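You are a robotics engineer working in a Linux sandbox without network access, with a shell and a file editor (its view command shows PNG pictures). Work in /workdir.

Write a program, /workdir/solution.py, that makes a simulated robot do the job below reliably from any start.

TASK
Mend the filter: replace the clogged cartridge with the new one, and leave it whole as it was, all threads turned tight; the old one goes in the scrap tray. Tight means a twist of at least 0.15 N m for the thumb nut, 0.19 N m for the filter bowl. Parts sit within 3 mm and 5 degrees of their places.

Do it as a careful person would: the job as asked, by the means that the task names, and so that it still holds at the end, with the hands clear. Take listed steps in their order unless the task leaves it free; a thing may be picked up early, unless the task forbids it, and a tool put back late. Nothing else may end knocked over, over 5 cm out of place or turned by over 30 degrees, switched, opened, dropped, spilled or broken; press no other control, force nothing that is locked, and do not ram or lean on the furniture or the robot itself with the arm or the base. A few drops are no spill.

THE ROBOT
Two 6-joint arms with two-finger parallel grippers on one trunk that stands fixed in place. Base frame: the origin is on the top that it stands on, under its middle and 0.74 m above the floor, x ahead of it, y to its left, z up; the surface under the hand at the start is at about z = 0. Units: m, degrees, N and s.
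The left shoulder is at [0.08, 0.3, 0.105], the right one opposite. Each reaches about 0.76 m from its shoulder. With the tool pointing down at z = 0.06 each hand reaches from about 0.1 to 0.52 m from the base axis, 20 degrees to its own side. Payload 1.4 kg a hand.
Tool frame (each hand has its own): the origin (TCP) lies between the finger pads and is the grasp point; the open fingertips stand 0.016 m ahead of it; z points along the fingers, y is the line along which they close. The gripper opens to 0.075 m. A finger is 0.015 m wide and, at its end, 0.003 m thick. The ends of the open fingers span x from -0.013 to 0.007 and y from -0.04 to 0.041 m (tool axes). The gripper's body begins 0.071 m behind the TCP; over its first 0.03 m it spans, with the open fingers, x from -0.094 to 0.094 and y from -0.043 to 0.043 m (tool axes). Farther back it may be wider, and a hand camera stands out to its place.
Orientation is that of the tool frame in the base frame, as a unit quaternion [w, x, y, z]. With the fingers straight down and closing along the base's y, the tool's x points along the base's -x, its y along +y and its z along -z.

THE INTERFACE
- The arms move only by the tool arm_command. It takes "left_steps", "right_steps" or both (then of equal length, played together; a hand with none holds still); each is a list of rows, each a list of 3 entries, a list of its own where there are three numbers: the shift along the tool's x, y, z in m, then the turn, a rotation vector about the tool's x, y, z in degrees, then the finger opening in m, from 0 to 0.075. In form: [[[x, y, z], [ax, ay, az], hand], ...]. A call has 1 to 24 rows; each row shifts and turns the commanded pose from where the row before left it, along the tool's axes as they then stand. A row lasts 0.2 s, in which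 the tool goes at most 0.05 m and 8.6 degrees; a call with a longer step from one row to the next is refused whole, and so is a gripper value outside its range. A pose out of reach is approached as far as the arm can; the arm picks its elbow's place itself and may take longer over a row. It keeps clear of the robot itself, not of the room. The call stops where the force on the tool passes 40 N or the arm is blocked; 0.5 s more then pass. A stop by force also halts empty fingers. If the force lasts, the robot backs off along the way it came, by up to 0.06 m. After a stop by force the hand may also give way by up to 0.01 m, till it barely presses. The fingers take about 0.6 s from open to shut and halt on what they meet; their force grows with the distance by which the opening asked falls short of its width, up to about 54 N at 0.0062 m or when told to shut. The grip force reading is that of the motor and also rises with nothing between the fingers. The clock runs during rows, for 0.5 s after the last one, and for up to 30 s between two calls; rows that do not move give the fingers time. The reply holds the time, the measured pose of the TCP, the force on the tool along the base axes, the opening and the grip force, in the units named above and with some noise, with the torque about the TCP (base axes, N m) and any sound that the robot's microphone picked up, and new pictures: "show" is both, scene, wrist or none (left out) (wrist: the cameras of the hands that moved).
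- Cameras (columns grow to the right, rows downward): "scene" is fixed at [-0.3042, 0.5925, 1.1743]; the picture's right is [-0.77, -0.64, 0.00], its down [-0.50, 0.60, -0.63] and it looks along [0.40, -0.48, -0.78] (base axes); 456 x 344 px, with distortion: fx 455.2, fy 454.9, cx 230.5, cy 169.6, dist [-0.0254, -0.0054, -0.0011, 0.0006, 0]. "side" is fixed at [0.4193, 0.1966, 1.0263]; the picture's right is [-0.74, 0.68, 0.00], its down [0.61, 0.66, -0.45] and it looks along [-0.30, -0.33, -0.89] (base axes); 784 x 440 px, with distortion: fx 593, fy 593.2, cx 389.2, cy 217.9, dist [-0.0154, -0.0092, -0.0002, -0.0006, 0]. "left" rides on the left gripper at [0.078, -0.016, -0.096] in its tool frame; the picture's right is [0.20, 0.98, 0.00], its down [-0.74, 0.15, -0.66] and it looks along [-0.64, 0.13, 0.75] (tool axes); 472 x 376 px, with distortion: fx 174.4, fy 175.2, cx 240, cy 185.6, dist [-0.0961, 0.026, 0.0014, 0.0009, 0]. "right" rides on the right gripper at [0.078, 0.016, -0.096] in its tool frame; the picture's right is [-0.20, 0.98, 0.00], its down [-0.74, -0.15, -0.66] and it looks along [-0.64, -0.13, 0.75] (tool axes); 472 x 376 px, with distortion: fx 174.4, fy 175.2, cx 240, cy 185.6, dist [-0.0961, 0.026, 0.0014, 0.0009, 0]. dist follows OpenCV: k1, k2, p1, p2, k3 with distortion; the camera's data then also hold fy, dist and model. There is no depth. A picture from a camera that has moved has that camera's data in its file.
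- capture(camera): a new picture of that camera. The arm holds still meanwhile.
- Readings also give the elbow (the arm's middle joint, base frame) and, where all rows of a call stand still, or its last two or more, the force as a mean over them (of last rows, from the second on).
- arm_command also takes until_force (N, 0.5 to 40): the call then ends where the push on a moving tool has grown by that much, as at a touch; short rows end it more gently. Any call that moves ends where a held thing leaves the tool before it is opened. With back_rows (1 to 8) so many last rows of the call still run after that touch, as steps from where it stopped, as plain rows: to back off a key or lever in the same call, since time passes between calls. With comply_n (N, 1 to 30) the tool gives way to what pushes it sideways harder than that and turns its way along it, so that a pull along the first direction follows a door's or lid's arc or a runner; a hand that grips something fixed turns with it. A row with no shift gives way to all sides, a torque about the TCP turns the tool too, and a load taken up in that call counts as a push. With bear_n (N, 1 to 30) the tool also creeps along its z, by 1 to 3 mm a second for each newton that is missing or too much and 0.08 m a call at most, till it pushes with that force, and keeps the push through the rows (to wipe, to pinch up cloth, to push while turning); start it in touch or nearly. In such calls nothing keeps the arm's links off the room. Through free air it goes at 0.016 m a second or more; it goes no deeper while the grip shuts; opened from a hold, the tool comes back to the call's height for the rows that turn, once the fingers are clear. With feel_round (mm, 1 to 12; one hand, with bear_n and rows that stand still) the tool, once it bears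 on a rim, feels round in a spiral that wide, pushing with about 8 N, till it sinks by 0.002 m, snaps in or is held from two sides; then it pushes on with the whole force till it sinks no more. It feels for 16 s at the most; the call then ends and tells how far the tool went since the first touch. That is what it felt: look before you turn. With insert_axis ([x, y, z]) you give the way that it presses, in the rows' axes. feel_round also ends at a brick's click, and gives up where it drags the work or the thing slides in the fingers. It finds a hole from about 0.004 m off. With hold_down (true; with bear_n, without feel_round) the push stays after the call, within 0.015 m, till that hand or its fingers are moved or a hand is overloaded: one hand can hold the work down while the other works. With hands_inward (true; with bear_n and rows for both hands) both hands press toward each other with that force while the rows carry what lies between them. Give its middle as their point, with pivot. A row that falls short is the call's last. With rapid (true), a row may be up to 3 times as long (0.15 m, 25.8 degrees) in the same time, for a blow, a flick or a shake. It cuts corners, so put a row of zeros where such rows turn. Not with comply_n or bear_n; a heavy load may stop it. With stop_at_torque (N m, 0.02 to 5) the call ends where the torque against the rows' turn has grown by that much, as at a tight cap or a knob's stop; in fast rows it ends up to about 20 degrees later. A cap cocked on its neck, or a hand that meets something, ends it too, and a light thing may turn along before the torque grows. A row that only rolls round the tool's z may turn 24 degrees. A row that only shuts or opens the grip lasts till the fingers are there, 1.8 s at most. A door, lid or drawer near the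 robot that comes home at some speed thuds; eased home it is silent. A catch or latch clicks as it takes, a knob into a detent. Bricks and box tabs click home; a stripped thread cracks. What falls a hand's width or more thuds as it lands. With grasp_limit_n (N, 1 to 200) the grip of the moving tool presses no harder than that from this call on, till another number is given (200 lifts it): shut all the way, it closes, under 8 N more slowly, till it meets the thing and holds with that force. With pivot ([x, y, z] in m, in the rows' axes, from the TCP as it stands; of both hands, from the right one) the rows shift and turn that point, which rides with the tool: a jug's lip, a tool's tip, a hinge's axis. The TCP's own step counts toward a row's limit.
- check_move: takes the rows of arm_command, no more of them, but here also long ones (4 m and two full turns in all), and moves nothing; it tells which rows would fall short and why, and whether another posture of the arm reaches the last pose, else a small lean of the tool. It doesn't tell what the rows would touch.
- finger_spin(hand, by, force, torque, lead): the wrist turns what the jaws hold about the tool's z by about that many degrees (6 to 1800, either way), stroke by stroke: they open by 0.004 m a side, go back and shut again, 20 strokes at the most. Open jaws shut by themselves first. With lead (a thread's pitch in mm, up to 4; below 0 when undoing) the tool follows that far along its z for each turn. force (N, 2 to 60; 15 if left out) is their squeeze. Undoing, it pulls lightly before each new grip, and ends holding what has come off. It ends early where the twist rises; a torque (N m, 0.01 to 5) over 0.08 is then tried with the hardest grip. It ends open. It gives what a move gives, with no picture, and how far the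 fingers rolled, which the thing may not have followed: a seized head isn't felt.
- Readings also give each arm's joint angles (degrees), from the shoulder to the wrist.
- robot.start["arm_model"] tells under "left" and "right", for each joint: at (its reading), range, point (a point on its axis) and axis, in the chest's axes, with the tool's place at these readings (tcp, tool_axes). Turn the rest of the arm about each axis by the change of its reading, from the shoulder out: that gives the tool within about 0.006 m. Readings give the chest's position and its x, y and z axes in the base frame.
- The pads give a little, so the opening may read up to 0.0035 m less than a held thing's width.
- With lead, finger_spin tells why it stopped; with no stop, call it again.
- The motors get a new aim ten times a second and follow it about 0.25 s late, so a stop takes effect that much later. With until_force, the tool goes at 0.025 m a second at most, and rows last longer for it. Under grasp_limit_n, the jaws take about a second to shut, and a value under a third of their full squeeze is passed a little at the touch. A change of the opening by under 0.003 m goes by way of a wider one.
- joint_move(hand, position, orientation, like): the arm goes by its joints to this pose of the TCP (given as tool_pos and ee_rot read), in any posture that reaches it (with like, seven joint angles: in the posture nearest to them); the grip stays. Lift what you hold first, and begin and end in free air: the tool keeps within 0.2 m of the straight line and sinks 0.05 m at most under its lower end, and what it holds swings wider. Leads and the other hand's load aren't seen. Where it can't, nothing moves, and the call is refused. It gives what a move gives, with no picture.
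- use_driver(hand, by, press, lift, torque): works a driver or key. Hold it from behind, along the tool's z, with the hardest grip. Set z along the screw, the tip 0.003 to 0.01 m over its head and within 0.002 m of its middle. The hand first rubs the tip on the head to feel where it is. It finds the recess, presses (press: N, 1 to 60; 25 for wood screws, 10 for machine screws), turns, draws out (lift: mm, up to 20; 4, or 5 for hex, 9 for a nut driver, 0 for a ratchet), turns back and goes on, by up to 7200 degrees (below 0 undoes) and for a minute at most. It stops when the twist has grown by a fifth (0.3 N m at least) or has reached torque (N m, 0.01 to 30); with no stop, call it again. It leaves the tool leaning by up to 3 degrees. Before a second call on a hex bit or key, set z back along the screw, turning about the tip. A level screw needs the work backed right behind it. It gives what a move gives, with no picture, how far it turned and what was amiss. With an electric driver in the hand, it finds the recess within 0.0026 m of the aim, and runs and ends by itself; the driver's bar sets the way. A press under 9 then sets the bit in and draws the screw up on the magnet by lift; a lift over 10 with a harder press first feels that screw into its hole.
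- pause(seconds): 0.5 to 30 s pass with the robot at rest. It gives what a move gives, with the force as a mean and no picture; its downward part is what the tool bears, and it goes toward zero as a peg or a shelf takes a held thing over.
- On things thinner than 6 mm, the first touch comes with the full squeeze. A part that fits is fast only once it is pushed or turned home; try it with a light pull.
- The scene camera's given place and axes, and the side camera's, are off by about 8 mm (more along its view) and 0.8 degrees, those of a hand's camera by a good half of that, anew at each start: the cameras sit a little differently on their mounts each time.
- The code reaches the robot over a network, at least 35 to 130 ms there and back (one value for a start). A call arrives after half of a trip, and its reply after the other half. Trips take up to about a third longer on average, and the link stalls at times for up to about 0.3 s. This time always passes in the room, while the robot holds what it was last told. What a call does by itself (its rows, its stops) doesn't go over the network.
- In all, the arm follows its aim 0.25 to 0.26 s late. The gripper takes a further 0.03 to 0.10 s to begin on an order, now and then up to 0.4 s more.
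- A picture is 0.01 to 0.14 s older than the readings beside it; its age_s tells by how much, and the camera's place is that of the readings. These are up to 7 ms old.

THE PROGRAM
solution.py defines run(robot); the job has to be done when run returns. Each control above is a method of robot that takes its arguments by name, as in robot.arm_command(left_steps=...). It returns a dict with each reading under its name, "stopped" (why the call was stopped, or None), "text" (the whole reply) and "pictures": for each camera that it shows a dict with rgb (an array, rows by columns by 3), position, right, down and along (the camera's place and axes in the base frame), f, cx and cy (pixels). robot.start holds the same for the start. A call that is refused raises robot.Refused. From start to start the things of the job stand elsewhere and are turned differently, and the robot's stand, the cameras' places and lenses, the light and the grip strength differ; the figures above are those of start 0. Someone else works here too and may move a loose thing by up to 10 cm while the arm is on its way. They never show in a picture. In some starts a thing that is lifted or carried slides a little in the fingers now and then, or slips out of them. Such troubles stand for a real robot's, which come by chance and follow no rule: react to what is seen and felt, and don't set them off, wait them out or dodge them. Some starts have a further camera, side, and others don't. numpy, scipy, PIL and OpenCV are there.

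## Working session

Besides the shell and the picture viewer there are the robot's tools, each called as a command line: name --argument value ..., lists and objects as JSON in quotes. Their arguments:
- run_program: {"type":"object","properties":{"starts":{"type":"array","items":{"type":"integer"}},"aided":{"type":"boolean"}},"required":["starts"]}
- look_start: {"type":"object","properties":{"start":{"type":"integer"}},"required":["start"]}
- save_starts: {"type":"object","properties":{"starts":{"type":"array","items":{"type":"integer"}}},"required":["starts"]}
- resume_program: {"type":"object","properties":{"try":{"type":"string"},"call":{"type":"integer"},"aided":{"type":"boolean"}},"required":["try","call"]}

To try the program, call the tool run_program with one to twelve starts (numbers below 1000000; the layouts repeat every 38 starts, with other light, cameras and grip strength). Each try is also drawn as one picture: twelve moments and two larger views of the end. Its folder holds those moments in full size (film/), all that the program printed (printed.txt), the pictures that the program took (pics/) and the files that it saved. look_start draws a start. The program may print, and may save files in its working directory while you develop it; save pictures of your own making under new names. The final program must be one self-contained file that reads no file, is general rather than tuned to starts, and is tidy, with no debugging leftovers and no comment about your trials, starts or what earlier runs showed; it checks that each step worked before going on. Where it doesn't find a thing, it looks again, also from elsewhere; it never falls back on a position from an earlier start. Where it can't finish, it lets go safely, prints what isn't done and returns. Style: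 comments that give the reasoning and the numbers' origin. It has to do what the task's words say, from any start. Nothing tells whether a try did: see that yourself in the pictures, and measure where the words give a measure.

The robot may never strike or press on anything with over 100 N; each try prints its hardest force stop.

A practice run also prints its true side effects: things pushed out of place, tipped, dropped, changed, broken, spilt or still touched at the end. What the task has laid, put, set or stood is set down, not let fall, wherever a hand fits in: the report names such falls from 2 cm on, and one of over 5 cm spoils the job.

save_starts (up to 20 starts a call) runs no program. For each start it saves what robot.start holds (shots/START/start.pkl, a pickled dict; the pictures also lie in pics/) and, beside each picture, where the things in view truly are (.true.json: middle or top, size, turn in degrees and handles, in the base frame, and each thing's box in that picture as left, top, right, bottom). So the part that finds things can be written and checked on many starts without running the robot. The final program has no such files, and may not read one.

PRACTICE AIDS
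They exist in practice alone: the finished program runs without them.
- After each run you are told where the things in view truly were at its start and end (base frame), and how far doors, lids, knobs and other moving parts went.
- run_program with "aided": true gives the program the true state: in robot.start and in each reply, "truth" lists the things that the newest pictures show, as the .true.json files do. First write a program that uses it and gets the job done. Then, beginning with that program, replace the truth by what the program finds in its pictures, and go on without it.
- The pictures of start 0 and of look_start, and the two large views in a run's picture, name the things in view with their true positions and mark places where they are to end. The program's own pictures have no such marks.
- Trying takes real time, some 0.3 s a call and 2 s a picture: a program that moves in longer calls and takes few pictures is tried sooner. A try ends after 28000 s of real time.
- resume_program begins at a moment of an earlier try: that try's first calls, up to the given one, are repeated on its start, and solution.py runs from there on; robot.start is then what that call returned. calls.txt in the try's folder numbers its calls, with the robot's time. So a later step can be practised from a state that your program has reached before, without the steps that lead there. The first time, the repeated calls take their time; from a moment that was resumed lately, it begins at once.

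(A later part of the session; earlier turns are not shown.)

```bash
cd /workdir && ls && wc -l src/*.py && cat src/a_geometry.py && cat build.sh
```

```text
G.pkl
__pycache__
a.txt
b.txt
ba0.py
build.sh
col.py
col2.py
dev.py
dims.pkl
dims.py
ea.py
ea2.py
ea3.py
ea4.py
efit.pkl
efit.py
efit2.py
fba.pkl
fba.py
fing.py
kin.py
mot.py
old15.py
ov.py
pics
q1.py
q2.py
q3.py
q4.py
q5.py
q6.py
rec.py
runs
shots
sol.py
solution.py
src
start0
t1.py
tr.sh
util.py
view
vis.py
vis0.py
wrap_solution.py
  138 src/a_geometry.py
  234 src/b_vision.py
  312 src/c_arm.py
  383 src/d_job.py
 1067 total
from collections import namedtuple

import cv2
import numpy as np
from numpy.linalg import inv, norm
from scipy.spatial.transform import Rotation


class Unfinished(Exception):
    """The job cannot go on."""


class Mishap(Exception):
    """A step went wrong in a way that a fresh look and another go can mend."""


def rotation(vector):
    return Rotation.from_rotvec(vector).as_matrix()


def turn_of(matrix):
    return Rotation.from_matrix(matrix).as_rotvec()


def about_y(degrees):
    return rotation([0, np.radians(degrees), 0])


def about_z(degrees):
    return rotation([0, 0, np.radians(degrees)])


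def pose(turn=np.eye(3), place=(0, 0, 0)):
    T = np.eye(4)
    T[:3, :3], T[:3, 3] = turn, place
    return T


def shift(x, y, z):
    return pose(place=(x, y, z))


def twist(six):
    return pose(rotation(six[3:]), six[:3])


def untwist(T):
    return np.r_[T[:3, 3], turn_of(T[:3, :3])]


def apply(T, points):
    return points @ T[:3, :3].T + T[:3, 3]


def bearing(vector):
    return np.degrees(np.arctan2(vector[1], vector[0]))


def spread(*sigmas):
    return np.diag(np.square(np.hstack(sigmas)))


def ring(radius, z, count=40):
    angles = np.arange(count) * 2 * np.pi / count
    return np.c_[radius * np.cos(angles), radius * np.sin(angles), np.full(count, z)]


def cylinder(radius, bottom, top, count=40):
    return np.r_[ring(radius, bottom, count), ring(radius, top, count)]


def box(xs, ys, zs):
    return np.array([[x, y, z] for x in xs for y in ys for z in zs])


DOWN = np.diag([-1.0, 1.0, -1.0])
WIDE = 0.075
TIP = 0.016
EMPTY = pose(DOWN, (0, 0, TIP))
PLATE = (0.085, 0.0548)
NECK_TOP, SHOULDER, STUD_TOP = 0.052, 0.095, 0.106
TRAY_FLOOR, TRAY_RIM = 0.004, 0.035
SAFE = 0.14


def filter_model():
    arc = np.radians(np.linspace(0, 90, 4))
    corner = 0.0054 * np.array([[np.cos(a) * np.cos(b), np.cos(a) * np.sin(b), np.sin(a)] for a in arc for b in arc])
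    block = np.concatenate([(corner + [0.0324, 0.0287, 0.012]) * signs for signs in box((-1, 1), (-1, 1), (-1, 1))])
    model = [(cylinder(0.0275, 0.042, 0.126), None), (block + [0, 0, 0.0246], "warm")]
    for sign in (-1, 1):
        for radius, near, far, count in ((0.009, 0.0378, 0.0483, 6), (0.00624, 0.0483, 0.068, 20)):
            model.append((cylinder(radius, sign * near, sign * far, count)[:, [2, 0, 1]] + [0, 0, 0.0253], "warm"))
    for screw in box((-0.0781, 0.0781), (-0.048, 0.048), [0]):
        model.append((cylinder(0.0039, 0.00725, 0.0089, 16) + screw, "warm"))
    return model + [(box((-PLATE[0], PLATE[0]), (-PLATE[1], PLATE[1]), (0, 0.00725)), "blue")]


FILTER = filter_model()

FINGER = np.array([[-58.8, 2.9, -43], [-5.55, -0.5, 16], [6.9, 3.06, 16], [7.15, 7.4, -9.7], [7.3, 23.2, -48]]) / 1000


def gripper_solids(opening):
    tip = box((-0.006, 0.0075), (0, 0.003), [0.019])
    middle = box((-0.029, 0.0075), (0, 0.0076), [-0.0097])
    root = box((-0.063, 0.0075), (0, 0.028), (-0.048, -0.068))
    fingers = [(piece + [0, opening / 2, 0]) * [1, sign, 1]
               for sign in (-1, 1) for piece in (np.r_[tip, middle], np.r_[middle, root])]
    return fingers + [box((-0.06, 0.009), (-0.068, 0.068), (-0.064, -0.09)),
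                      box((-0.08, 0.02), (-0.06, 0.06), (-0.08, -0.13))]


def gripper_hull(opening):
    outer = opening / 2
    return np.r_[box([0], (-outer - 0.003, outer + 0.003), [TIP]),
                 box((-0.03, 0.007), (-outer - 0.008, outer + 0.008), [-0.01]),
                 box((-0.06, 0.007), (-outer - 0.025, outer + 0.025), [-0.048]),
                 box(np.linspace(-0.094, 0.094, 7), (-0.043, 0, 0.043), [-0.071]),
                 box((-0.094, 0.11), (-0.043, 0, 0.043), [-0.11])]


class Part:
    def __init__(self, name, radius, height, width, hold, squeeze, colour, channel, seat, band=None, pitch=None,
                 entry=None, twist_wanted=None):
        self.name, self.radius, self.height, self.width = name, radius, height, width
        self.hold, self.squeeze, self.colour, self.seat = hold, squeeze, colour, seat
        self.band = band or height
        self.pitch, self.entry, self.twist_wanted = pitch, entry, twist_wanted
        self.model = [(cylinder(radius, 0, self.band), channel)]
        self.solid = cylinder(radius, 0, height, 20)
        self.pose = None
        self.turns = 0

    def grip(self, lean=0):
        return pose(about_y(-lean) @ DOWN, (0, 0, self.hold))


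#!/bin/sh
cd /workdir; cat src/a_geometry.py src/b_vision.py src/c_arm.py src/d_job.py > sol.py; python -c "import sol"
```

```bash
cd /workdir && cat src/b_vision.py
```

```text
Fit = namedtuple("Fit", "x information quality count")


class View:
    def __init__(self, picture, mat=None):
        self.lens = picture
        axes = np.array([picture["right"], picture["down"], picture["along"]]).T
        self.pose = pose(Rotation.from_matrix(axes).as_matrix(), picture["position"])
        rgb = picture["rgb"].astype(np.float32)
        red, green, blue = rgb.transpose(2, 0, 1)
        self.channel = {"blue": -red, "warm": red - blue, "red": red - green, "dark": -rgb.mean(2)}
        self.hidden = np.zeros(red.shape, np.uint8)
        logs = np.log(cv2.GaussianBlur(rgb, (0, 0), 1) + 6)
        self.mat = self.mat_colour(logs) if mat is None else mat
        logs = logs - self.mat
        warmth, redness = logs[..., 0] - logs[..., 2], logs[..., 0] - logs[..., 1]
        light = logs.mean(2)
        self.colour = {"mat": (abs(warmth) < 0.1) & (light > -0.9), "blue": warmth < -0.12, "red": redness > 0.5,
                       "grey": (warmth > 0.1) & (redness < 0.4) & (light < -0.15)}

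    def mat_colour(self, logs):
        samples, seen = self.sample(logs, box(np.arange(0.1, 0.4, 0.01), np.arange(-0.5, 0.5, 0.01), [0]))
        samples = samples[seen]
        warmth = samples[:, 0] - samples[:, 2]
        return np.median(samples[abs(warmth - np.percentile(warmth, 20)) < 0.08], 0)

    def pixels(self, points):
        lens = self.lens
        depth = np.maximum(points[..., 2], 1e-4)
        x, y = points[..., 0] / depth, points[..., 1] / depth
        k1, k2, p1, p2, k3 = lens["dist"]
        r2 = np.minimum(x * x + y * y, 9)
        k = 1 + r2 * (k1 + r2 * (k2 + r2 * k3))
        return np.stack([lens["f"] * (x * k + 2 * p1 * x * y + p2 * (r2 + 2 * x * x)) + lens["cx"],
                         lens["fy"] * (y * k + p1 * (r2 + 2 * y * y) + 2 * p2 * x * y) + lens["cy"]], -1)

    @staticmethod
    def lookup(image, uv, hidden):
        size = np.array(hidden.shape[::-1])
        column, row = np.moveaxis(np.clip(uv + 0.5, 0, size - 1).astype(int), -1, 0)
        return image[row, column], ((uv > 3) & (uv < size - 4)).all(-1) & (hidden[row, column] == 0)

    def sample(self, image, points):
        local = apply(inv(self.pose), points)
        values, seen = self.lookup(image, self.pixels(local), self.hidden)
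        return values, seen & (local[..., 2] > 0.4 * norm(local, axis=-1))

    def shows(self, colour, points):
        values, seen = self.sample(self.colour[colour], points)
        return values & seen

    def outline(self, corners, step=2.0):
        corners = corners[corners[:, 2] > 0.01]
        if len(corners) < 3:
            return np.zeros((0, 3)), np.zeros((0, 3))
        hull = corners[cv2.convexHull(np.float32(corners[:, :2] / corners[:, 2:]), returnPoints=False)[:, 0]]
        sides = np.roll(hull, -1, 0) - hull
        lengths = np.minimum(norm(self.pixels(hull + sides) - self.pixels(hull), axis=1), 500) + 1e-9
        ends = np.r_[0, np.cumsum(lengths)]
        along = np.arange(step / 2, ends[-1], step)
        side = np.searchsorted(ends, along) - 1
        return hull[side] + sides[side] * ((along - ends[side]) / lengths[side])[:, None], sides[side]

    def normals(self, points, directions):
        uv = self.pixels(points)
        normals = (self.pixels(points + directions * 0.01) - uv)[:, ::-1] * [1, -1]
        return uv, normals / (norm(normals, axis=1, keepdims=True) + 1e-12)

    def paint(self, mask, outline):
        if len(outline) > 2:
            polygon = np.int32(np.clip(self.pixels(outline), -2000, 2000) * 16)
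            cv2.fillPoly(mask, [polygon], 1, shift=4)
            cv2.polylines(mask, [polygon], True, 1, 4, shift=4)

    def hide(self, T, solids):
        for solid in solids:
            self.paint(self.hidden, self.outline(apply(T, solid), 4.0)[0])

    def edges(self, channel, uv, normals, reach):
        steps = np.arange(-reach - 1.5, reach + 1.51, 0.5)
        across = normals[:, ::-1] * [1, -1]
        grid = (uv[:, None, None] + steps[:, None, None] * normals[:, None, None]
                + np.array([-1, 0, 1])[:, None] * across[:, None, None])
        grid = np.float32(grid).reshape(len(uv), -1, 2)
        profile = cv2.remap(self.channel[channel], grid[..., 0], grid[..., 1], cv2.INTER_CUBIC,
                            borderMode=cv2.BORDER_REPLICATE).reshape(len(uv), -1, 3).mean(2)
        fall = (profile[:, :-4] + 1.5 * profile[:, 1:-3] - 1.5 * profile[:, 3:-1] - profile[:, 4:]) / 2.5
        before, here, after, steps = fall[:, :-2], fall[:, 1:-1], fall[:, 2:], steps[3:-3]
        peaks = here * (here >= before) * (here >= after)
        best = np.arange(len(uv)), np.argmax(peaks * np.exp(-0.5 * (steps / reach) ** 2), 1)
        curve = np.minimum(before[best] - 2 * here[best] + after[best], -1e-6)
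        offsets = steps[best[1]] + np.clip(0.25 * (before[best] - after[best]) / curve, -0.25, 0.25)
        return uv + normals * offsets[:, None], peaks[best]

    def tracer(self, model):
        def trace(T, reach):
            hidden, found = self.hidden.copy(), []
            for solid, channel in model:
                points, directions = self.outline(apply(T, solid))
                if channel and len(points):
                    uv, normals = self.normals(points, directions)
                    seen = self.lookup(hidden, uv, hidden)[1]
                    if seen.any():
                        found.append((apply(inv(T), points[seen]), normals[seen],
                                      *self.edges(channel, uv[seen], normals[seen], reach)))
                self.paint(hidden, points)
            return [np.concatenate(column) for column in zip(*found)]
        return trace

    def finger_tracer(self, opening):
        points, directions = [], []
        for sign in (-1, 1):
            corner = (FINGER + [0, opening / 2, 0]) * [1, sign, 1]
            for a, b, first, last, count in ((0, 1, 0.22, 0.82, 24), (2, 3, 0.2, 0.7, 8), (3, 4, 0.1, 0.88, 28)):
                points += [corner[a] + t * (corner[b] - corner[a]) for t in np.linspace(first, last, count)]
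                directions += [(corner[b] - corner[a]) * sign] * count
        points, directions = np.array(points), np.array(directions)

        def trace(T, reach):
            uv, normals = self.normals(apply(T, points), directions @ T[:3, :3].T)
            return points, normals, *self.edges("dark", uv, normals, reach)
        return trace

    def fit(self, trace, place, prior, reaches, start=None):
        stiffness = inv(prior)
        x = np.zeros(len(prior)) if start is None else start
        for reach in reaches:
            found = trace(place(x), reach)
            if not found or len(found[0]) < 10:
                return Fit(x, 0 * prior, 0.0, 0)
            points, normals, uv, strength = found
            sure = np.clip((strength - 3) / 10, 0, 1)

            def misses(x):
                return ((self.pixels(apply(place(x), points)) - uv) * normals).sum(1)

            for tolerance in (0.5 * reach, 0.25 * reach, 0.25 * reach):
                miss = misses(x)
                slope = np.array([misses(x + 1e-5 * unit) - miss for unit in np.eye(len(x))]).T / 1e-5
                weight = sure / (1 + (miss / tolerance) ** 2)
                information = slope.T @ (slope * weight[:, None])
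                x = x - np.linalg.solve(information + stiffness, slope.T @ (weight * miss) + stiffness @ x)
        return Fit(x, information, np.mean((abs(misses(x)) < 0.8) * sure), len(points))

    def fit_part(self, part, T, prior, reaches=(5, 3, 2, 2)):
        def place(x):
            return pose(rotation(x[3:]) @ T[:3, :3], T[:3, 3] + x[:3])

        to_camera = inv(self.pose)
        fit = self.fit(self.tracer(part.model), lambda x: to_camera @ place(x), prior, reaches)
        return place(fit.x), fit

    def spot_plate(self):
        cell = 0.004
        xs, ys = np.arange(0, 0.64, cell), np.arange(-0.56, 0.56, cell)
        blue = np.float32(self.shows("blue", box(xs, ys, [0.007]))).reshape(len(xs), len(ys))
        around = np.arange(-30, 31) * cell
        guesses = []
        for yaw in range(0, 180, 10):
            x, y, _ = abs(box(around, around, [0]) @ about_z(yaw)).T
            beyond = np.maximum(x - PLATE[0], y - PLATE[1])
            kernel = (beyond < 0) * ((x > 0.038) | (y > 0.034)) - 1.0 * (beyond > 0.004) * (beyond < 0.02)
            score = cv2.filter2D(blue, -1, np.float32(kernel / (kernel > 0).sum()).reshape(len(around), -1))
            i, j = np.unravel_index(score.argmax(), score.shape)
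            guesses.append((score[i, j], xs[i], ys[j], np.radians(yaw)))
        return max(guesses)

    def spot_part(self, part, middle, span):
        steps = np.arange(-span, span, max(0.003, span / 100))
        places = box(steps, steps, [0]) + [*middle[:2], 0]
        places = places[self.shows(part.colour, places + [0, 0, part.band / 2]) | (part.band < part.height)]
        away = (places - self.pose[:3, 3]) * [1, 1, 0]
        away /= norm(away, axis=1, keepdims=True) + 1e-9
        axes = np.stack([away, np.cross([0, 0, 1], away), 0 * away + [0, 0, 1]], 1)

        def share(offsets, unseen):
            values, seen = self.sample(self.colour[part.colour], places[:, None] + offsets @ axes)
            return np.where(seen, values, unseen).mean(1)

        if part.band < part.height:
            inside = ring(0.93 * part.radius, part.band / 2, 16)
        else:
            inside = cylinder(0.7 * part.radius, 0.1 * part.band, 0.9 * part.band, 8)
        rim = ring(part.radius + 0.009, 0, 12)
        outside = np.r_[rim[3:10], np.r_[rim[9:], rim[:4]] + [0, 0, part.band]]
        score = share(inside, 0.4) - share(outside, 0.3)
        guesses = []
        while len(guesses) < 4 and len(score) and score.max() > 0.45:
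            guesses.append(places[score.argmax()])
            score[norm(places - guesses[-1], axis=1) < 2 * part.radius] = 0
        return guesses


class Table:
    CELL = 0.005
    XS, YS = np.arange(-0.25, 0.8, CELL), np.arange(-0.85, 0.85, CELL)

    def __init__(self):
        self.cells = box(self.XS, self.YS, [0]).reshape(len(self.XS), len(self.YS), 3)
        self.bare = np.zeros(self.cells.shape[:2], bool)
        self.low = self.bare.copy()

    def note(self, view):
        mat, red = view.shows("mat", self.cells), view.shows("red", self.cells)
        self.bare = (self.bare | mat) & ~red
        self.low |= mat | red | view.shows("blue", self.cells)

    def within(self, place, radius):
        return norm(self.cells[..., :2] - place[:2], axis=-1) < radius

    def depth(self, mask):
        return cv2.distanceTransform(np.pad(np.uint8(mask), 1), cv2.DIST_L2, 5)[1:-1, 1:-1] * self.CELL

    def tray_in(self, view):
        floor = view.shows("red", self.cells) & view.shows("red", self.cells + [0, 0, TRAY_RIM])
        depth = self.depth(cv2.morphologyEx(np.uint8(floor), cv2.MORPH_CLOSE, np.ones((3, 3))))
        middle = self.cells[depth > depth.max() - 0.003]
        return depth.max(), middle[norm(middle - middle.mean(0), axis=1).argmin()] + [0, 0, TRAY_FLOOR]

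    def gauge(self, pillars):
        known = np.any([self.within(place, radius + 0.015) for place, radius, _ in pillars], 0)
        low, bare = (self.depth(mask | known) - self.depth(~(mask | known)) for mask in (self.low, self.bare))

        def room(points):
            index = np.int32((points[:, :2] - self.cells[0, 0, :2]) / self.CELL + 0.5)
            i, j = np.clip(index, 0, np.array(low.shape) - 1).T
            z = points[:, 2]
            gaps = [low[i, j] + z / 6, np.maximum(bare[i, j], z - TRAY_RIM)]
            gaps += [np.maximum(norm(points[:, :2] - place[:2], axis=1) - radius, z - top)
                     for place, radius, top in pillars]
            return np.min(gaps)
        return room
```

```bash
cd /workdir && cat src/c_arm.py
```

```text
class Chain:
    MOVING = [0, 1, 3, 4, 5, 6]

    def __init__(self, start, side):
        model, chest = start["arm_model"][side], np.array(start["chest position"])
        self.home_angles, self.limits, axes = (np.array(model[key])[self.MOVING] for key in ("at", "range", "axis"))
        self.axes = axes / norm(axes, axis=1, keepdims=True)
        self.points = np.array(model["point"])[self.MOVING] + chest
        self.home = pose(Rotation.from_matrix(np.array(model["tool_axes"]).T).as_matrix(), model["tcp"] + chest)
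        self.base = self.points[0, :2]

    def forward(self, angles):
        T, axes, points = np.eye(4), [], []
        turns = rotation(self.axes * np.radians(angles - self.home_angles)[:, None])
        for turn, axis, point in zip(turns, self.axes, self.points):
            axes.append(T[:3, :3] @ axis)
            points.append(apply(T, point))
            T = T @ pose(turn, point - turn @ point)
        T = T @ self.home
        return T, np.c_[np.cross(axes, T[:3, 3] - points), axes].T

    def inverse(self, T, angles=None):
        if angles is None:
            azimuth, _, _, _, spin = self.split(T)
            angles = np.array([azimuth * np.sign(self.axes[0, 2]), 0, 100, 80, 90, spin * np.sign(self.axes[5, 2])])
        scale = np.array([1, 1, 1, 0.2, 0.2, 0.2])
        for _ in range(25):
            now, jacobian = self.forward(angles)
            miss = scale * np.r_[T[:3, 3] - now[:3, 3], turn_of(T[:3, :3] @ now[:3, :3].T)]
            if norm(miss) < 3e-4:
                return angles, np.min([angles - self.limits[:, 0], self.limits[:, 1] - angles])
            jacobian *= scale[:, None]
            step = np.degrees(jacobian.T @ np.linalg.solve(jacobian @ jacobian.T + 1e-5 * np.eye(6), miss))
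            angles = angles + step * min(1, 25 / abs(step).max())
        return angles, -np.inf

    def split(self, T):
        out = T[:2, 3] - self.base
        turn = about_z(-bearing(out)) @ T[:3, :3] @ DOWN
        hinge = np.cross([0, 0, 1], turn[:, 2])
        tilt = hinge * np.arccos(np.clip(turn[2, 2], -1, 1)) / max(norm(hinge), 1e-9)
        return bearing(out), norm(out), T[2, 3], tilt, np.degrees(turn_of(rotation(-tilt) @ turn)[2])

    def join(self, azimuth, radius, z, tilt, spin):
        place = about_z(azimuth) @ [radius, 0, z] + [*self.base, 0]
        return pose(about_z(azimuth) @ rotation(tilt) @ about_z(spin) @ DOWN, place)


class Belief:
    OFFSETS = np.radians([0.35, 0.3, 0.55, 2.8, 1.2, 2.2])
    LOCAL = np.r_[[0.0012] * 3, np.radians([0.35] * 3)]

    def __init__(self):
        self.state = np.zeros(27)
        self.cov = spread(0.04, 0.04, 0.15, *[self.OFFSETS, self.LOCAL] * 2)

    def filter_pose(self, state=None):
        x, y, yaw = (self.state if state is None else state)[:3]
        return pose(rotation([0, 0, yaw]), (x, y, 0))

    def axis(self, z):
        return np.r_[self.state[:2], z]


class Hand:
    GIVE = np.array([0, 0.13, 0, 0.88, 1.3, 0])
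    WEIGHT = np.array([0, 0, -10.0])

    def __init__(self, robot, side, belief):
        self.robot, self.side, self.belief = robot, side, belief
        self.sign = 1 if side == "left" else -1
        first = 3 if side == "left" else 15
        self.offsets, self.local = slice(first, first + 6), slice(first + 6, first + 12)
        self.chain = Chain(robot.start, side)
        self.home_slope = self.chain.forward(self.chain.home_angles)[1][:3]
        foot = self.chain.points[0]
        self.stand = pose(about_y(-0.97), foot - about_y(-0.97) @ foot)
        self.take(robot.start)
        self.aim, self.fixed_at, self.fixes = self.reading, self.angles, 0
        self.camera = self.mat = self.held = None
        self.opening, self.squeeze, self.grip = WIDE, None, EMPTY

    def take(self, reply):
        w, x, y, z = reply[self.side + "_ee_rot"]
        self.reading = pose(Rotation.from_quat([x, y, z, w]).as_matrix(), reply[self.side + "_tool_pos"])
        self.angles = np.array(reply[self.side + "_joint angles"])[Chain.MOVING]
        self.gap = reply[self.side + "_opening"]
        self.torque = np.dot(reply[self.side + "_ft_torque"], -self.reading[:3, 2])
        self.reply = reply

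    def nearness(self, angles):
        return np.exp(-0.5 * (norm(angles - self.fixed_at) / 25) ** 2)

    def error(self, angles, state):
        T, jacobian = self.chain.forward(angles)
        load = jacobian.T @ np.r_[self.WEIGHT, np.cross(-0.1 * T[:3, 2], self.WEIGHT)]
        bent = self.chain.forward(angles + np.degrees(state[self.offsets]) + self.GIVE * load)[0]
        bent[:3, 3] -= self.home_slope @ state[self.offsets]
        return inv(T) @ self.stand @ bent @ shift(0.0017, 0, 0) @ twist(state[self.local] * self.nearness(angles))

    def tool(self, state=None):
        return self.reading @ self.error(self.angles, self.belief.state if state is None else state)

    def point(self):
        return (self.tool() @ inv(self.grip))[:3, 3]

    def plan(self, T):
        aim, angles = T, None
        for _ in range(2):
            angles, _ = self.chain.inverse(aim, angles)
            aim = T @ inv(self.error(angles, self.belief.state))
        return aim, self.chain.inverse(aim, angles)[1]

    def reaches(self, T, margin=1.5):
        return self.plan(T)[1] > margin

    def at(self, point, grip, spin=0, lean=0):
        return pose(about_z(bearing(point[:2] - self.chain.base)) @ about_y(-lean) @ about_z(spin), point) @ grip

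    def least_lean(self, point, grip, spin=0):
        for lean in range(0, 60, 2):
            if self.reaches(self.at(point, grip, spin, lean)):
                return lean
        raise Unfinished(f"the {self.side} arm cannot reach {np.round(point, 2)}")

    def over(self, point, spin=0):
        return self.at(point, self.grip, spin, self.least_lean(point, self.grip, spin))

    def send(self, rows, **options):
        if self.squeeze:
            options["grasp_limit_n"] = self.squeeze
        rows = [[[float(v) for v in row[:3]], [float(v) for v in np.degrees(row[3:])], self.opening] for row in rows]
        for first in range(0, len(rows), 24):
            self.take(self.robot.arm_command(**{self.side + "_steps": rows[first:first + 24]}, **options))
            stopped = self.reply["stopped"]
            if stopped:
                self.aim = self.reading
                break
        if self.held and (self.gap < self.held.width - 0.005 or "left the tool" in (stopped or "")):
            raise Mishap(f"the {self.held.name} left the fingers")
        if stopped and "stop_at_torque" not in options:
            raise Mishap(stopped)
        return stopped

    def follow(self, aims, **options):
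        rows = [untwist(inv(a) @ b) for a, b in zip([self.aim] + aims, aims)]
        self.aim = aims[-1]
        return self.send(rows, **options)

    def feasible(self, aim):
        azimuth = bearing(aim[:2, 3] - self.chain.base)
        for lean in range(0, 30):
            leaning = pose(about_z(azimuth) @ about_y(-lean) @ about_z(-azimuth) @ aim[:3, :3], aim[:3, 3])
            if self.chain.inverse(leaning)[1] > 0.5:
                return leaning
        return aim

    def go(self, T, step=0.025):
        goal = self.plan(T)[0]
        first, last = self.chain.split(self.aim), self.chain.split(goal)
        whole = untwist(inv(self.aim) @ goal)
        count = int(max(norm(whole[:3]) / step, np.degrees(norm(whole[3:])) / 8)) + 1
        while True:
            aims = [self.feasible(self.chain.join(*[a + (b - a) * k / count for a, b in zip(first, last)]))
                    for k in range(1, count + 1)]
            rows = np.array([untwist(inv(a) @ b) for a, b in zip([self.aim] + aims, aims)])
            excess = max(norm(rows[:, :3], axis=1).max() / 0.045, np.degrees(norm(rows[:, 3:], axis=1).max()) / 8.5)
            if excess < 1:
                return self.follow(aims)
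            if count > 100:
                raise Unfinished(f"the {self.side} arm has no smooth way")
            count = int(count * excess) + 1

    def settle(self, tolerance=0.001, tries=6):
        for _ in range(tries):
            miss = untwist(inv(self.reading) @ self.aim)
            if norm(miss[:3]) < tolerance and np.degrees(norm(miss[3:])) < 1.5:
                break
            self.send([np.clip(miss * np.r_[1, 1, 1, 0.4, 0.4, 0.4], -0.02, 0.02)])

    def creep(self, T, step=0.0025):
        first, goal = self.aim, self.plan(T)[0]
        whole = untwist(inv(first) @ goal)
        count = int(norm(whole[:3]) / step) + 1
        for k in range(1, count + 1):
            astray = np.clip((self.reading - self.aim)[:2, 3], -0.002, 0.002)
            self.aim = shift(*0.8 * astray, 0) @ self.aim
            self.follow([first @ twist(whole * k / count)])

    def roll(self, point, to, rate, lean=0, rise=0.0, **options):
        spin = self.chain.split(self.aim @ inv(self.reading) @ self.tool())[4]
        count = max(int(np.ceil(abs(to - spin) / rate)), 1)
        while True:
            shares = np.linspace(0, 1, count + 1)
            wanted = [self.at(point + [0, 0, rise * t], self.grip, spin + (to - spin) * t, lean) for t in shares]
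            places = np.array([self.plan(T)[0][:3, 3] for T in wanted])
            if abs(to - spin) < 8.5 * count or norm(np.diff(places, axis=0), axis=1).max() < 0.0019:
                break
            count += 2
        return self.follow([pose(self.aim[:3, :3] @ about_z((spin - to) * t), place)
                            for t, place in zip(shares, places)], **options)

    def spin(self):
        return self.chain.split(self.tool())[4]

    def open(self, opening=WIDE):
        self.held, self.opening = None, opening
        self.send([np.zeros(6)] * 2)

    def shut(self, part, squeeze):
        self.opening, self.squeeze = 0.0, squeeze
        self.send([np.zeros(6)] * 2)
        if abs(self.gap - part.width) > 0.004:
            raise Mishap(f"the fingers missed the {part.name}")
        self.held = part

    def station(self, azimuth, radius=0.17, z=0.22, lean=15, spin=0):
        return self.chain.join(self.sign * azimuth, radius, z, np.radians([0, -lean, 0]), spin)

    def rise(self):
        here = (self.tool() @ inv(self.grip))[:3, 3]
        spin = np.clip(self.spin(), -100, 100)
        if here[2] < SAFE - 0.01:
            self.go(self.over(np.r_[here[:2], SAFE], spin), 0.015)
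        return here, spin

    def travel(self, place, spin=0):
        here, old_spin = self.rise()
        base = self.chain.base
        if abs(bearing(here[:2] - base) - bearing(place[:2] - base)) > 15:
            for end, end_spin in ((here, old_spin / 2), (place, spin / 2)):
                out = end[:2] - base
                self.go(self.over(np.r_[base + out * 0.2 / norm(out), SAFE], end_spin))
        self.go(self.over(np.r_[place[:2], SAFE], spin))

    def retire(self, azimuth=15):
        self.open()
        self.grip = EMPTY
        here, _ = self.rise()
        self.go(self.station(self.sign * bearing(here[:2] - self.chain.base), 0.2, 0.2))
        self.go(self.station(azimuth))

    def snap(self):
        self.send([np.zeros(6)], show="wrist")
        view = View(self.reply["pictures"][self.side], self.mat)
        self.mat = view.mat
        if self.camera is None:
            mount = inv(self.reading) @ view.pose
            fit = view.fit(view.finger_tracer(self.gap), lambda x: inv(mount @ twist(x)),
                           spread(0.0025, 0.0025, 0.005, [0.006] * 3), (10, 8, 5, 3, 2, 2))
            self.camera = mount @ twist(fit.x)
        view.hide(inv(self.camera), gripper_solids(self.gap))
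        view.pose = self.tool() @ self.camera
        return view

    def fix(self, view, tries=6):
        belief = self.belief
        state, cov = belief.state.copy(), belief.cov.copy()
        near, old_at = self.nearness(self.angles), self.fixed_at
        state[self.local] *= near
        cov[self.local] *= near
        cov[:, self.local] *= near
        cov[self.local, self.local] += (1.2 - near ** 2) * spread(Belief.LOCAL)
        self.fixed_at = self.angles
        expected = inv(belief.filter_pose(state)) @ self.tool(state)

        def deviation(state):
            return untwist(inv(expected) @ inv(belief.filter_pose(state)) @ self.tool(state))

        slope = np.array([deviation(state + 1e-5 * unit) for unit in np.eye(len(state))]).T / 1e-5
        prior = slope @ cov @ slope.T
        random, fits = np.random.default_rng(self.fixes), []
        for attempt in range(tries):
            start = random.multivariate_normal(np.zeros(6), prior) * (attempt > 0) * 0.8
            fits.append(view.fit(view.tracer(FILTER), lambda x: inv(expected @ twist(x) @ self.camera), prior,
                                 (8, 5, 3, 2, 2) if attempt or not self.fixes else (4, 3, 2, 2), start))
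            if fits[-1].quality > 0.7 or fits[-1].count < 60:
                break
        fit = max(fits, key=lambda fit: fit.quality)
        if fit.quality < 0.58 or fit.count < 60 or fit.x @ inv(prior) @ fit.x > 40:
            self.fixed_at = old_at
            return False
        gain = cov @ slope.T @ inv(prior)
        for _ in range(3):
            state += gain @ (fit.x - deviation(state))
        belief.state, belief.cov = state, cov - gain @ (prior - inv(inv(prior) + fit.information)) @ gain.T
        self.fixes += 1
        view.pose = self.tool() @ self.camera
        return True

    def feel_held(self, view):
        part, tool = self.held, self.tool()
        held = inv(self.grip)
        down = tool[:3, :3].T @ [0, 0, -1]
        fits = []
        for slid in (0, 0.004, 0.008, 0.013, 0.019):
            def place(x):
                return shift(*down * [slid, 0, slid]) @ twist(x) @ held

            fit = view.fit(view.tracer(part.model), lambda x: inv(self.camera) @ place(x),
                           spread(0.0003, 0.0005, 0.002, 0.008, 0.03, 1e-4), (5, 3, 2, 2))
            fits.append((fit.quality - 10 * slid, place(fit.x)))
        quality, held = max(fits, key=lambda fit: fit[0])
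        if quality > 0.4:
            self.grip = inv(held)
        return quality > 0.4


    def lies_at(self, z):
        held = self.tool() @ inv(self.grip)
        ray = held[:3, 3] - (self.tool() @ self.camera)[:3, 3]
        self.grip = inv(shift(*ray * (z - held[2, 3]) / ray[2]) @ held) @ self.tool()
```

```bash
cd /workdir && cat src/d_job.py
```

```text
class Job:
    STROKE = 100

    def __init__(self, robot):
        self.robot, self.belief, self.table = robot, Belief(), Table()
        self.hands = [Hand(robot, side, self.belief) for side in ("left", "right")]
        self.bowl = Part("bowl", 0.0275, 0.084, 0.052, 0.055, 35, "grey", "dark", 0.042, band=0.012,
                         pitch=0.002, entry=0.048, twist_wanted=0.19)
        self.nut = Part("thumb nut", 0.0133, 0.014, 0.0259, 0.020, 50, "red", "red", 0.096,
                        pitch=0.001, entry=0.102, twist_wanted=0.15)
        self.old, self.new = (Part(name, 0.0149, 0.044, 0.0285, 0.040, 15, "grey", "dark", NECK_TOP)
                              for name in ("clogged cartridge", "new cartridge"))
        self.parts = [self.bowl, self.nut, self.old, self.new]
        self.tray = self.active = self.fitter = None
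        self.done = []

    def use(self, hand):
        if self.active not in (None, hand):
            self.active.retire()
        self.active = hand
        return hand

    def look(self, hand):
        view = hand.snap()
        hidden = view.hidden.copy()
        if hand.held:
            view.hide(inv(hand.grip @ hand.camera), [hand.held.solid])
        view.fixed = hand.fix(view)
        if hand.held:
            view.hidden, hidden = hidden, view.hidden
            view.felt = hand.feel_held(view)
            view.hidden = hidden
        self.table.note(view)
        return view

    def fixed_views(self):
        return [View(self.robot.capture(camera=name)["pictures"][name])
                for name in ("scene", "side") if name in self.robot.start["pictures"]]

    def survey(self):
        for hand in self.hands:
            hand.retire(-40)
        for azimuth in (-40, -15, -65):
            views = {}
            for hand in self.hands:
                hand.go(hand.station(azimuth))
                views[hand] = hand.snap()
            guesses = sorted(((view.spot_plate(), hand) for hand, view in views.items()), key=lambda g: -g[0][0])
            for (_, *guess), hand in guesses:
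                self.belief.state[:3] = guess
                if hand.fix(views[hand], 30):
                    break
            if any(hand.fixes for hand in self.hands):
                break
        else:
            raise Unfinished("the filter was not found")
        for hand, view in views.items():
            if not hand.fixes:
                hand.fix(view, 30)
        for hand, view in views.items():
            view.pose = hand.tool() @ hand.camera
        views = list(views.values())
        for hand in self.hands:
            hand.go(hand.station(15))
            views.append(self.look(hand))
        views += self.fixed_views()
        for view in views:
            self.table.note(view)
        self.tray = max((self.table.tray_in(view) for view in views), key=lambda found: found[0])[1]
        self.search(self.new, views)
        work = self.belief.axis(self.nut.entry)
        self.fitter = max(self.hands, key=lambda hand: hand.plan(hand.at(work, self.nut.grip()))[1])

    def sight(self, view, part, middle, span):
        found = []
        for place in view.spot_part(part, middle, span):
            T, fit = view.fit_part(part, pose(place=place), spread(0.005, 0.005, 0.0003, [1e-4] * 3))
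            others = [other.pose[:3, 3] for other in self.parts if other is not part and other.pose is not None]
            if fit.quality > 0.5 and norm(T[:2, 3] - self.belief.axis(0)[:2]) > 0.06 and all(
                    norm(T[:2, 3] - other[:2]) > 0.03 for other in others):
                found.append((fit.quality - norm(T[:2, 3] - middle[:2]), T))
        return max(found, key=lambda f: f[0]) if found else None

    def search(self, part, views=()):
        def best(views):
            found = [self.sight(view, part, np.array([0.2, 0]), 0.6) for view in views]
            return max((f for f in found if f), key=lambda f: f[0], default=(0, None))[1]

        part.pose = best(views)
        for azimuth in (-40, 0, -80, 45):
            for hand in sorted(self.hands, key=lambda hand: hand is not self.active):
                if part.pose is None:
                    self.use(hand).retire(azimuth)
                    part.pose = best([self.look(hand)])
        if part.pose is None:
            raise Unfinished(f"the {part.name} was not found")

    def pillars(self, but=None):
        axis = self.belief.axis(0)
        pillars = [(axis, 0.0275, 0.126), (axis, 0.055, 0.042), (axis, 0.07, 0.034), (np.zeros(3), 0.03, 1)]
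        pillars += [(hand.chain.base, 0.04, 0.2) for hand in self.hands]
        return pillars + [(part.pose[:3, 3], part.radius, part.height if part is not but else -1)
                          for part in self.parts if part.pose is not None]

    def best_spin(self, hand, part, place, grip, room, spins=(0, 30, -30, 60, -60, 90, -90)):
        hull = gripper_hull(min(WIDE, part.width + 0.03))
        options = []
        for spin in spins:
            T = hand.at(place, grip, spin)
            options.append((max(0.025 - room(apply(T, hull)), 0) * 1000 + abs(spin) / 30, spin, T))
        for cost, spin, T in sorted(options, key=lambda option: option[0]):
            if hand.reaches(T):
                return cost, spin
        return np.inf, 0

    def choose_grip(self, part, place):
        room = self.table.gauge(self.pillars(part))
        options = []
        for hand in [self.fitter] if part.pitch else self.hands:
            for lean in [0] if part.pitch else (10, 20, 30, 40):
                grip = part.grip(lean)
                if part.pitch or hand.reaches(hand.at(self.belief.axis(STUD_TOP + 0.01), grip)):
                    cost, spin = self.best_spin(hand, part, place, grip, room)
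                    options.append((cost + lean / 3 + 2 * (hand is not self.active), hand, grip, spin))
        cost, *choice = min(options, key=lambda option: option[0], default=[np.inf])
        if cost == np.inf:
            raise Unfinished(f"no arm can take the {part.name} where it has to go")
        return choice

    def pick(self, part):
        for _ in range(6):
            if part.pose is None:
                self.search(part)
            place = part.pose[:3, 3]
            hand, grip, spin = self.choose_grip(part, place)
            self.use(hand).open()
            hand.grip = shift(0, 0, TIP - part.hold) @ grip
            hand.travel(place, spin)
            found = self.sight(self.look(hand), part, place, 0.15)
            part.pose = found and found[1]
            if not found or norm(part.pose[:3, 3] - place) > 0.025:
                continue
            hand.grip = grip
            hand.go(hand.over(part.pose[:3, 3] + [0, 0, part.height - part.hold + TIP + 0.012], spin))
            hand.open(min(WIDE, part.width + 0.03))
            found = self.sight(self.look(hand), part, place, 0.04)
            if not found or norm(found[1][:3, 3] - part.pose[:3, 3]) > 0.01:
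                continue
            part.pose = found[1]
            hand.go(hand.at(part.pose[:3, 3] + [0, 0, 0.003], grip, spin), 0.012)
            hand.settle(0.0015)
            found = self.sight(self.look(hand), part, part.pose[:3, 3], 0.01)
            part.pose = found[1] if found else part.pose
            hand.go(hand.at(part.pose[:3, 3], grip, spin))
            hand.settle()
            standing = hand.at(part.pose[:3, 3], np.eye(4), spin)
            hand.shut(part, part.squeeze)
            held = inv(hand.tool()) @ standing
            hand.grip = inv(pose(held[:3, :3], held[:3, 3] * [1, 0, 1]))
            part.pose = None
            hand.go(hand.over(standing[:3, 3] + [0, 0, 0.03], spin), 0.008)
            self.look(hand)
            return hand
        raise Unfinished(f"the {part.name} could not be picked up")

    def parking(self, hand, part):
        table, axis = self.table, self.belief.axis(0)
        cells = table.cells[..., :2]
        room = table.depth(table.bare) - part.radius
        for other in self.parts:
            if other.pose is not None:
                room = np.minimum(room, norm(cells - other.pose[:2, 3], axis=-1) - 0.06)
        reach, apart = norm(cells - hand.chain.base, axis=-1), norm(cells - axis[:2], axis=-1)
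        score = np.minimum(room, 0.07) - 0.1 * apart - 0.05 * abs(reach - 0.24)
        score[(room < 0.025) | (reach < 0.17) | (reach > 0.36) | (apart < 0.15) | (cells[..., 0] < 0.05)] = -np.inf
        if score.max() == -np.inf:
            raise Unfinished(f"there is no room to put down the {part.name}")
        return table.cells[np.unravel_index(score.argmax(), score.shape)]

    def press(self, hand, place, spin, depth=0.007):
        lean = hand.least_lean(place, hand.grip, spin)
        hand.go(hand.at(place - [0, 0, depth], hand.grip, spin, lean), 0.004)
        return hand.point()[2] - place[2]

    def ease(self, hand):
        hand.follow([shift(0, 0, max(hand.reading[2, 3] - hand.aim[2, 3] - 0.001, 0)) @ hand.aim])

    def set_down(self, hand, place, spin):
        part = hand.held
        hand.go(hand.over(place + [0, 0, 0.015], spin), 0.015)
        self.look(hand)
        hand.go(hand.over(place + [0, 0, 0.006], spin), 0.008)
        hand.settle(0.0015)
        for depth in (0.007, 0.013, 0.019):
            if self.press(hand, place, spin, depth) > 0.005 - depth:
                break
        self.ease(hand)
        hand.open(min(WIDE, part.width + 0.03))
        part.pose = pose(place=place)
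        hand.go(hand.over(place + [0, 0, part.height - part.hold + TIP + 0.015], spin), 0.012)
        hand.grip = shift(0, 0, TIP - part.hold) @ hand.grip

    def park(self, hand):
        part = hand.held
        for _ in range(5):
            place = self.parking(hand, part)
            spin = self.best_spin(hand, part, place, hand.grip, self.table.gauge(self.pillars()))[1]
            hand.travel(place, spin)
            view = self.look(hand)
            patch = self.table.within(place, part.radius + 0.02)
            mat, seen = view.sample(view.colour["mat"], self.table.cells[patch])
            if (seen & ~mat).sum() < 6:
                return self.set_down(hand, place, spin)
            self.table.bare[patch] &= mat | ~seen
        raise Unfinished(f"there is no room to put down the {part.name}")

    def hover(self, hand, z, spin):
        for _ in range(4):
            hand.go(hand.over(self.belief.axis(z), spin), 0.015)
            hand.settle()
            view = self.look(hand)
            if view.fixed and norm(hand.point()[:2] - self.belief.axis(z)[:2]) < (0.001 if hand.held else 0.002):
                break
        return view

    def approach(self, hand, part, grip, spin):
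        self.use(hand).open()
        hand.grip = shift(0, 0, TIP - part.hold) @ grip
        hand.travel(self.belief.axis(0), spin)
        for _ in range(2):
            view = self.look(hand)
        hand.grip = grip
        return self.hover(hand, max(part.seat + part.height, STUD_TOP) + 0.01 + TIP - part.hold, spin)

    def draw_off(self, hand, spin):
        z = hand.point()[2]
        while z < STUD_TOP + 0.015:
            z += 0.02
            hand.go(hand.over(self.belief.axis(z), spin), 0.007)

    def regrip(self, hand, part, z, spin, lean, squeeze):
        hand.go(hand.at(self.belief.axis(z), hand.grip, spin, lean), 0.012)
        hand.settle(0.0015, 4)
        hand.shut(part, squeeze)

    def unscrew(self, part):
        hand, stroke = self.fitter, self.STROKE
        self.approach(hand, part, part.grip(), -stroke)
        lean = hand.least_lean(self.belief.axis(part.entry), hand.grip)
        for _ in range(30):
            z = min(part.seat + part.turns * part.pitch, part.entry)
            self.regrip(hand, part, z, -stroke, lean, part.squeeze)
            before = hand.point()[2]
            hand.roll(self.belief.axis(z), stroke, 20, lean, 0.001)
            part.turns += 2 * stroke / 360
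            if self.comes_off(hand, before):
                return self.draw_off(hand, stroke)
            hand.open(part.width + 0.018)
            hand.roll(self.belief.axis(z), -stroke, 23, lean)
        raise Unfinished(f"the {part.name} does not come off")

    def comes_off(self, hand, z):
        rest = hand.aim
        hand.follow([shift(0, 0, 0.004 * k) @ rest for k in (1, 2, 3)])
        if hand.point()[2] > z + 0.007:
            return True
        hand.follow([rest])
        return False

    def remove(self, part):
        self.unscrew(part)
        self.park(self.fitter)

    def scrap(self):
        part = self.old
        hand, grip, _ = self.choose_grip(part, self.tray)
        self.approach(hand, part, grip, 0)
        hand.open(part.width + 0.03)
        self.regrip(hand, part, part.seat, 0, 0, part.squeeze)
        self.draw_off(hand, 0)
        for _ in range(5):
            hand.travel(self.tray - np.r_[0.0, 0, 0])
            depth, place = self.table.tray_in(self.look(hand))
            moved = norm(place - self.tray)
            if depth > 0.025:
                self.tray = place
                if moved < 0.04:
                    hand.travel(place)
                    return self.set_down(hand, place, 0)
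        raise Unfinished("the scrap tray was not found")

    def touch(self, hand, place, spin, lean, depth=0.008):
        hand.go(hand.at(place + [0, 0, 0.007], hand.grip, spin, lean), 0.006)
        hand.creep(hand.at(place - [0, 0, depth], hand.grip, spin, lean))
        return hand.point()[2]

    def gauge_on(self, hand, ledge, spin, lean):
        aside = self.belief.axis(ledge) + 0.0045 * hand.tool()[:3, 1] * [1, 1, 0]
        for depth in (0.008, 0.014):
            if self.touch(hand, aside, spin, lean, depth) > ledge - depth + 0.004:
                return hand.lies_at(ledge)
        raise Mishap(f"the {hand.held.name} met nothing")

    def find_hole(self, hand, ledge, spin, lean):
        cells = box(range(-3, 4), range(-3, 4), [0]) @ [[1, 0, 0], [0.5, 0.75 ** 0.5, 0], [0, 0, 0]]
        for cell in sorted(cells, key=norm)[:19]:
            if self.touch(hand, self.belief.axis(ledge) + 0.0015 * cell, spin, lean) < ledge - 0.002:
                return
        raise Mishap(f"the {hand.held.name} does not go on")

    def leave(self, hand, part):
        hand.open(min(WIDE, part.width + 0.03))
        self.hover(hand, max(part.seat + part.height, STUD_TOP) + 0.01 + TIP - part.hold, hand.spin())
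        hand.grip = shift(0, 0, TIP - part.hold) @ hand.grip

    def insert(self):
        part = self.new
        hand = self.pick(part)
        hand.travel(self.belief.axis(0))
        self.hover(hand, STUD_TOP + 0.012, 0)
        self.gauge_on(hand, STUD_TOP, 0, 0)
        for ledge in (STUD_TOP, SHOULDER):
            self.find_hole(hand, ledge, 0, 0)
        if self.press(hand, self.belief.axis(part.seat), 0) > 0.003:
            raise Mishap("the new cartridge does not go home")
        self.ease(hand)
        self.leave(hand, part)

    def screw_on(self, part):
        stroke = self.STROKE
        hand = self.pick(part)
        hand.travel(self.belief.axis(0), stroke)
        lean = hand.least_lean(self.belief.axis(part.entry), part.grip())
        ledge = part.entry + 0.004
        self.hover(hand, STUD_TOP + 0.012, stroke)
        if part is self.bowl:
            for z in (0.1, 0.08):
                hand.go(hand.over(self.belief.axis(z), stroke), 0.01)
            self.hover(hand, ledge + 0.012, stroke)
        self.gauge_on(hand, ledge, stroke, lean)
        self.find_hole(hand, ledge, stroke, lean)
        before = hand.point()[2]
        hand.roll(self.belief.axis(part.entry - 0.005), -stroke, 8.8, lean, stop_at_torque=0.15)
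        part.turns = (stroke - hand.spin()) / 360
        self.ease(hand)
        if self.comes_off(hand, before):
            raise Mishap(f"the {part.name} did not catch the thread")
        for _ in range(30):
            place = self.belief.axis(max(part.entry - part.turns * part.pitch, part.seat))
            hand.open(part.width + 0.018)
            hand.grip = part.grip()
            hand.roll(place, stroke, 23, lean)
            self.regrip(hand, part, place[2], stroke, lean, part.squeeze)
            stopped = hand.roll(place, 25 - stroke, 8.8, lean, -part.pitch / 2, stop_at_torque=part.twist_wanted)
            tight = stopped and self.prove(hand, part, lean)
            part.turns += (stroke - hand.spin()) / 360
            if tight:
                self.look(hand)
                return self.leave(hand, part)
        raise Unfinished(f"the {part.name} does not get tight")

    def prove(self, hand, part, lean):
        twists = [0]
        for to in np.arange(hand.spin() - 3, -self.STROKE - 5, -3)[:12]:
            hand.roll(self.belief.axis(part.seat), to, 8, lean)
            twists.append(hand.torque)
            if min(twists[-2:]) > part.twist_wanted + 0.22:
                return True
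        return False

    def work(self):
        self.survey()
        self.remove(self.bowl)
        self.remove(self.nut)
        self.scrap()
        self.insert()
        self.screw_on(self.nut)
        self.screw_on(self.bowl)
        self.active.retire()


def run(robot):
    Job(robot).work()
```

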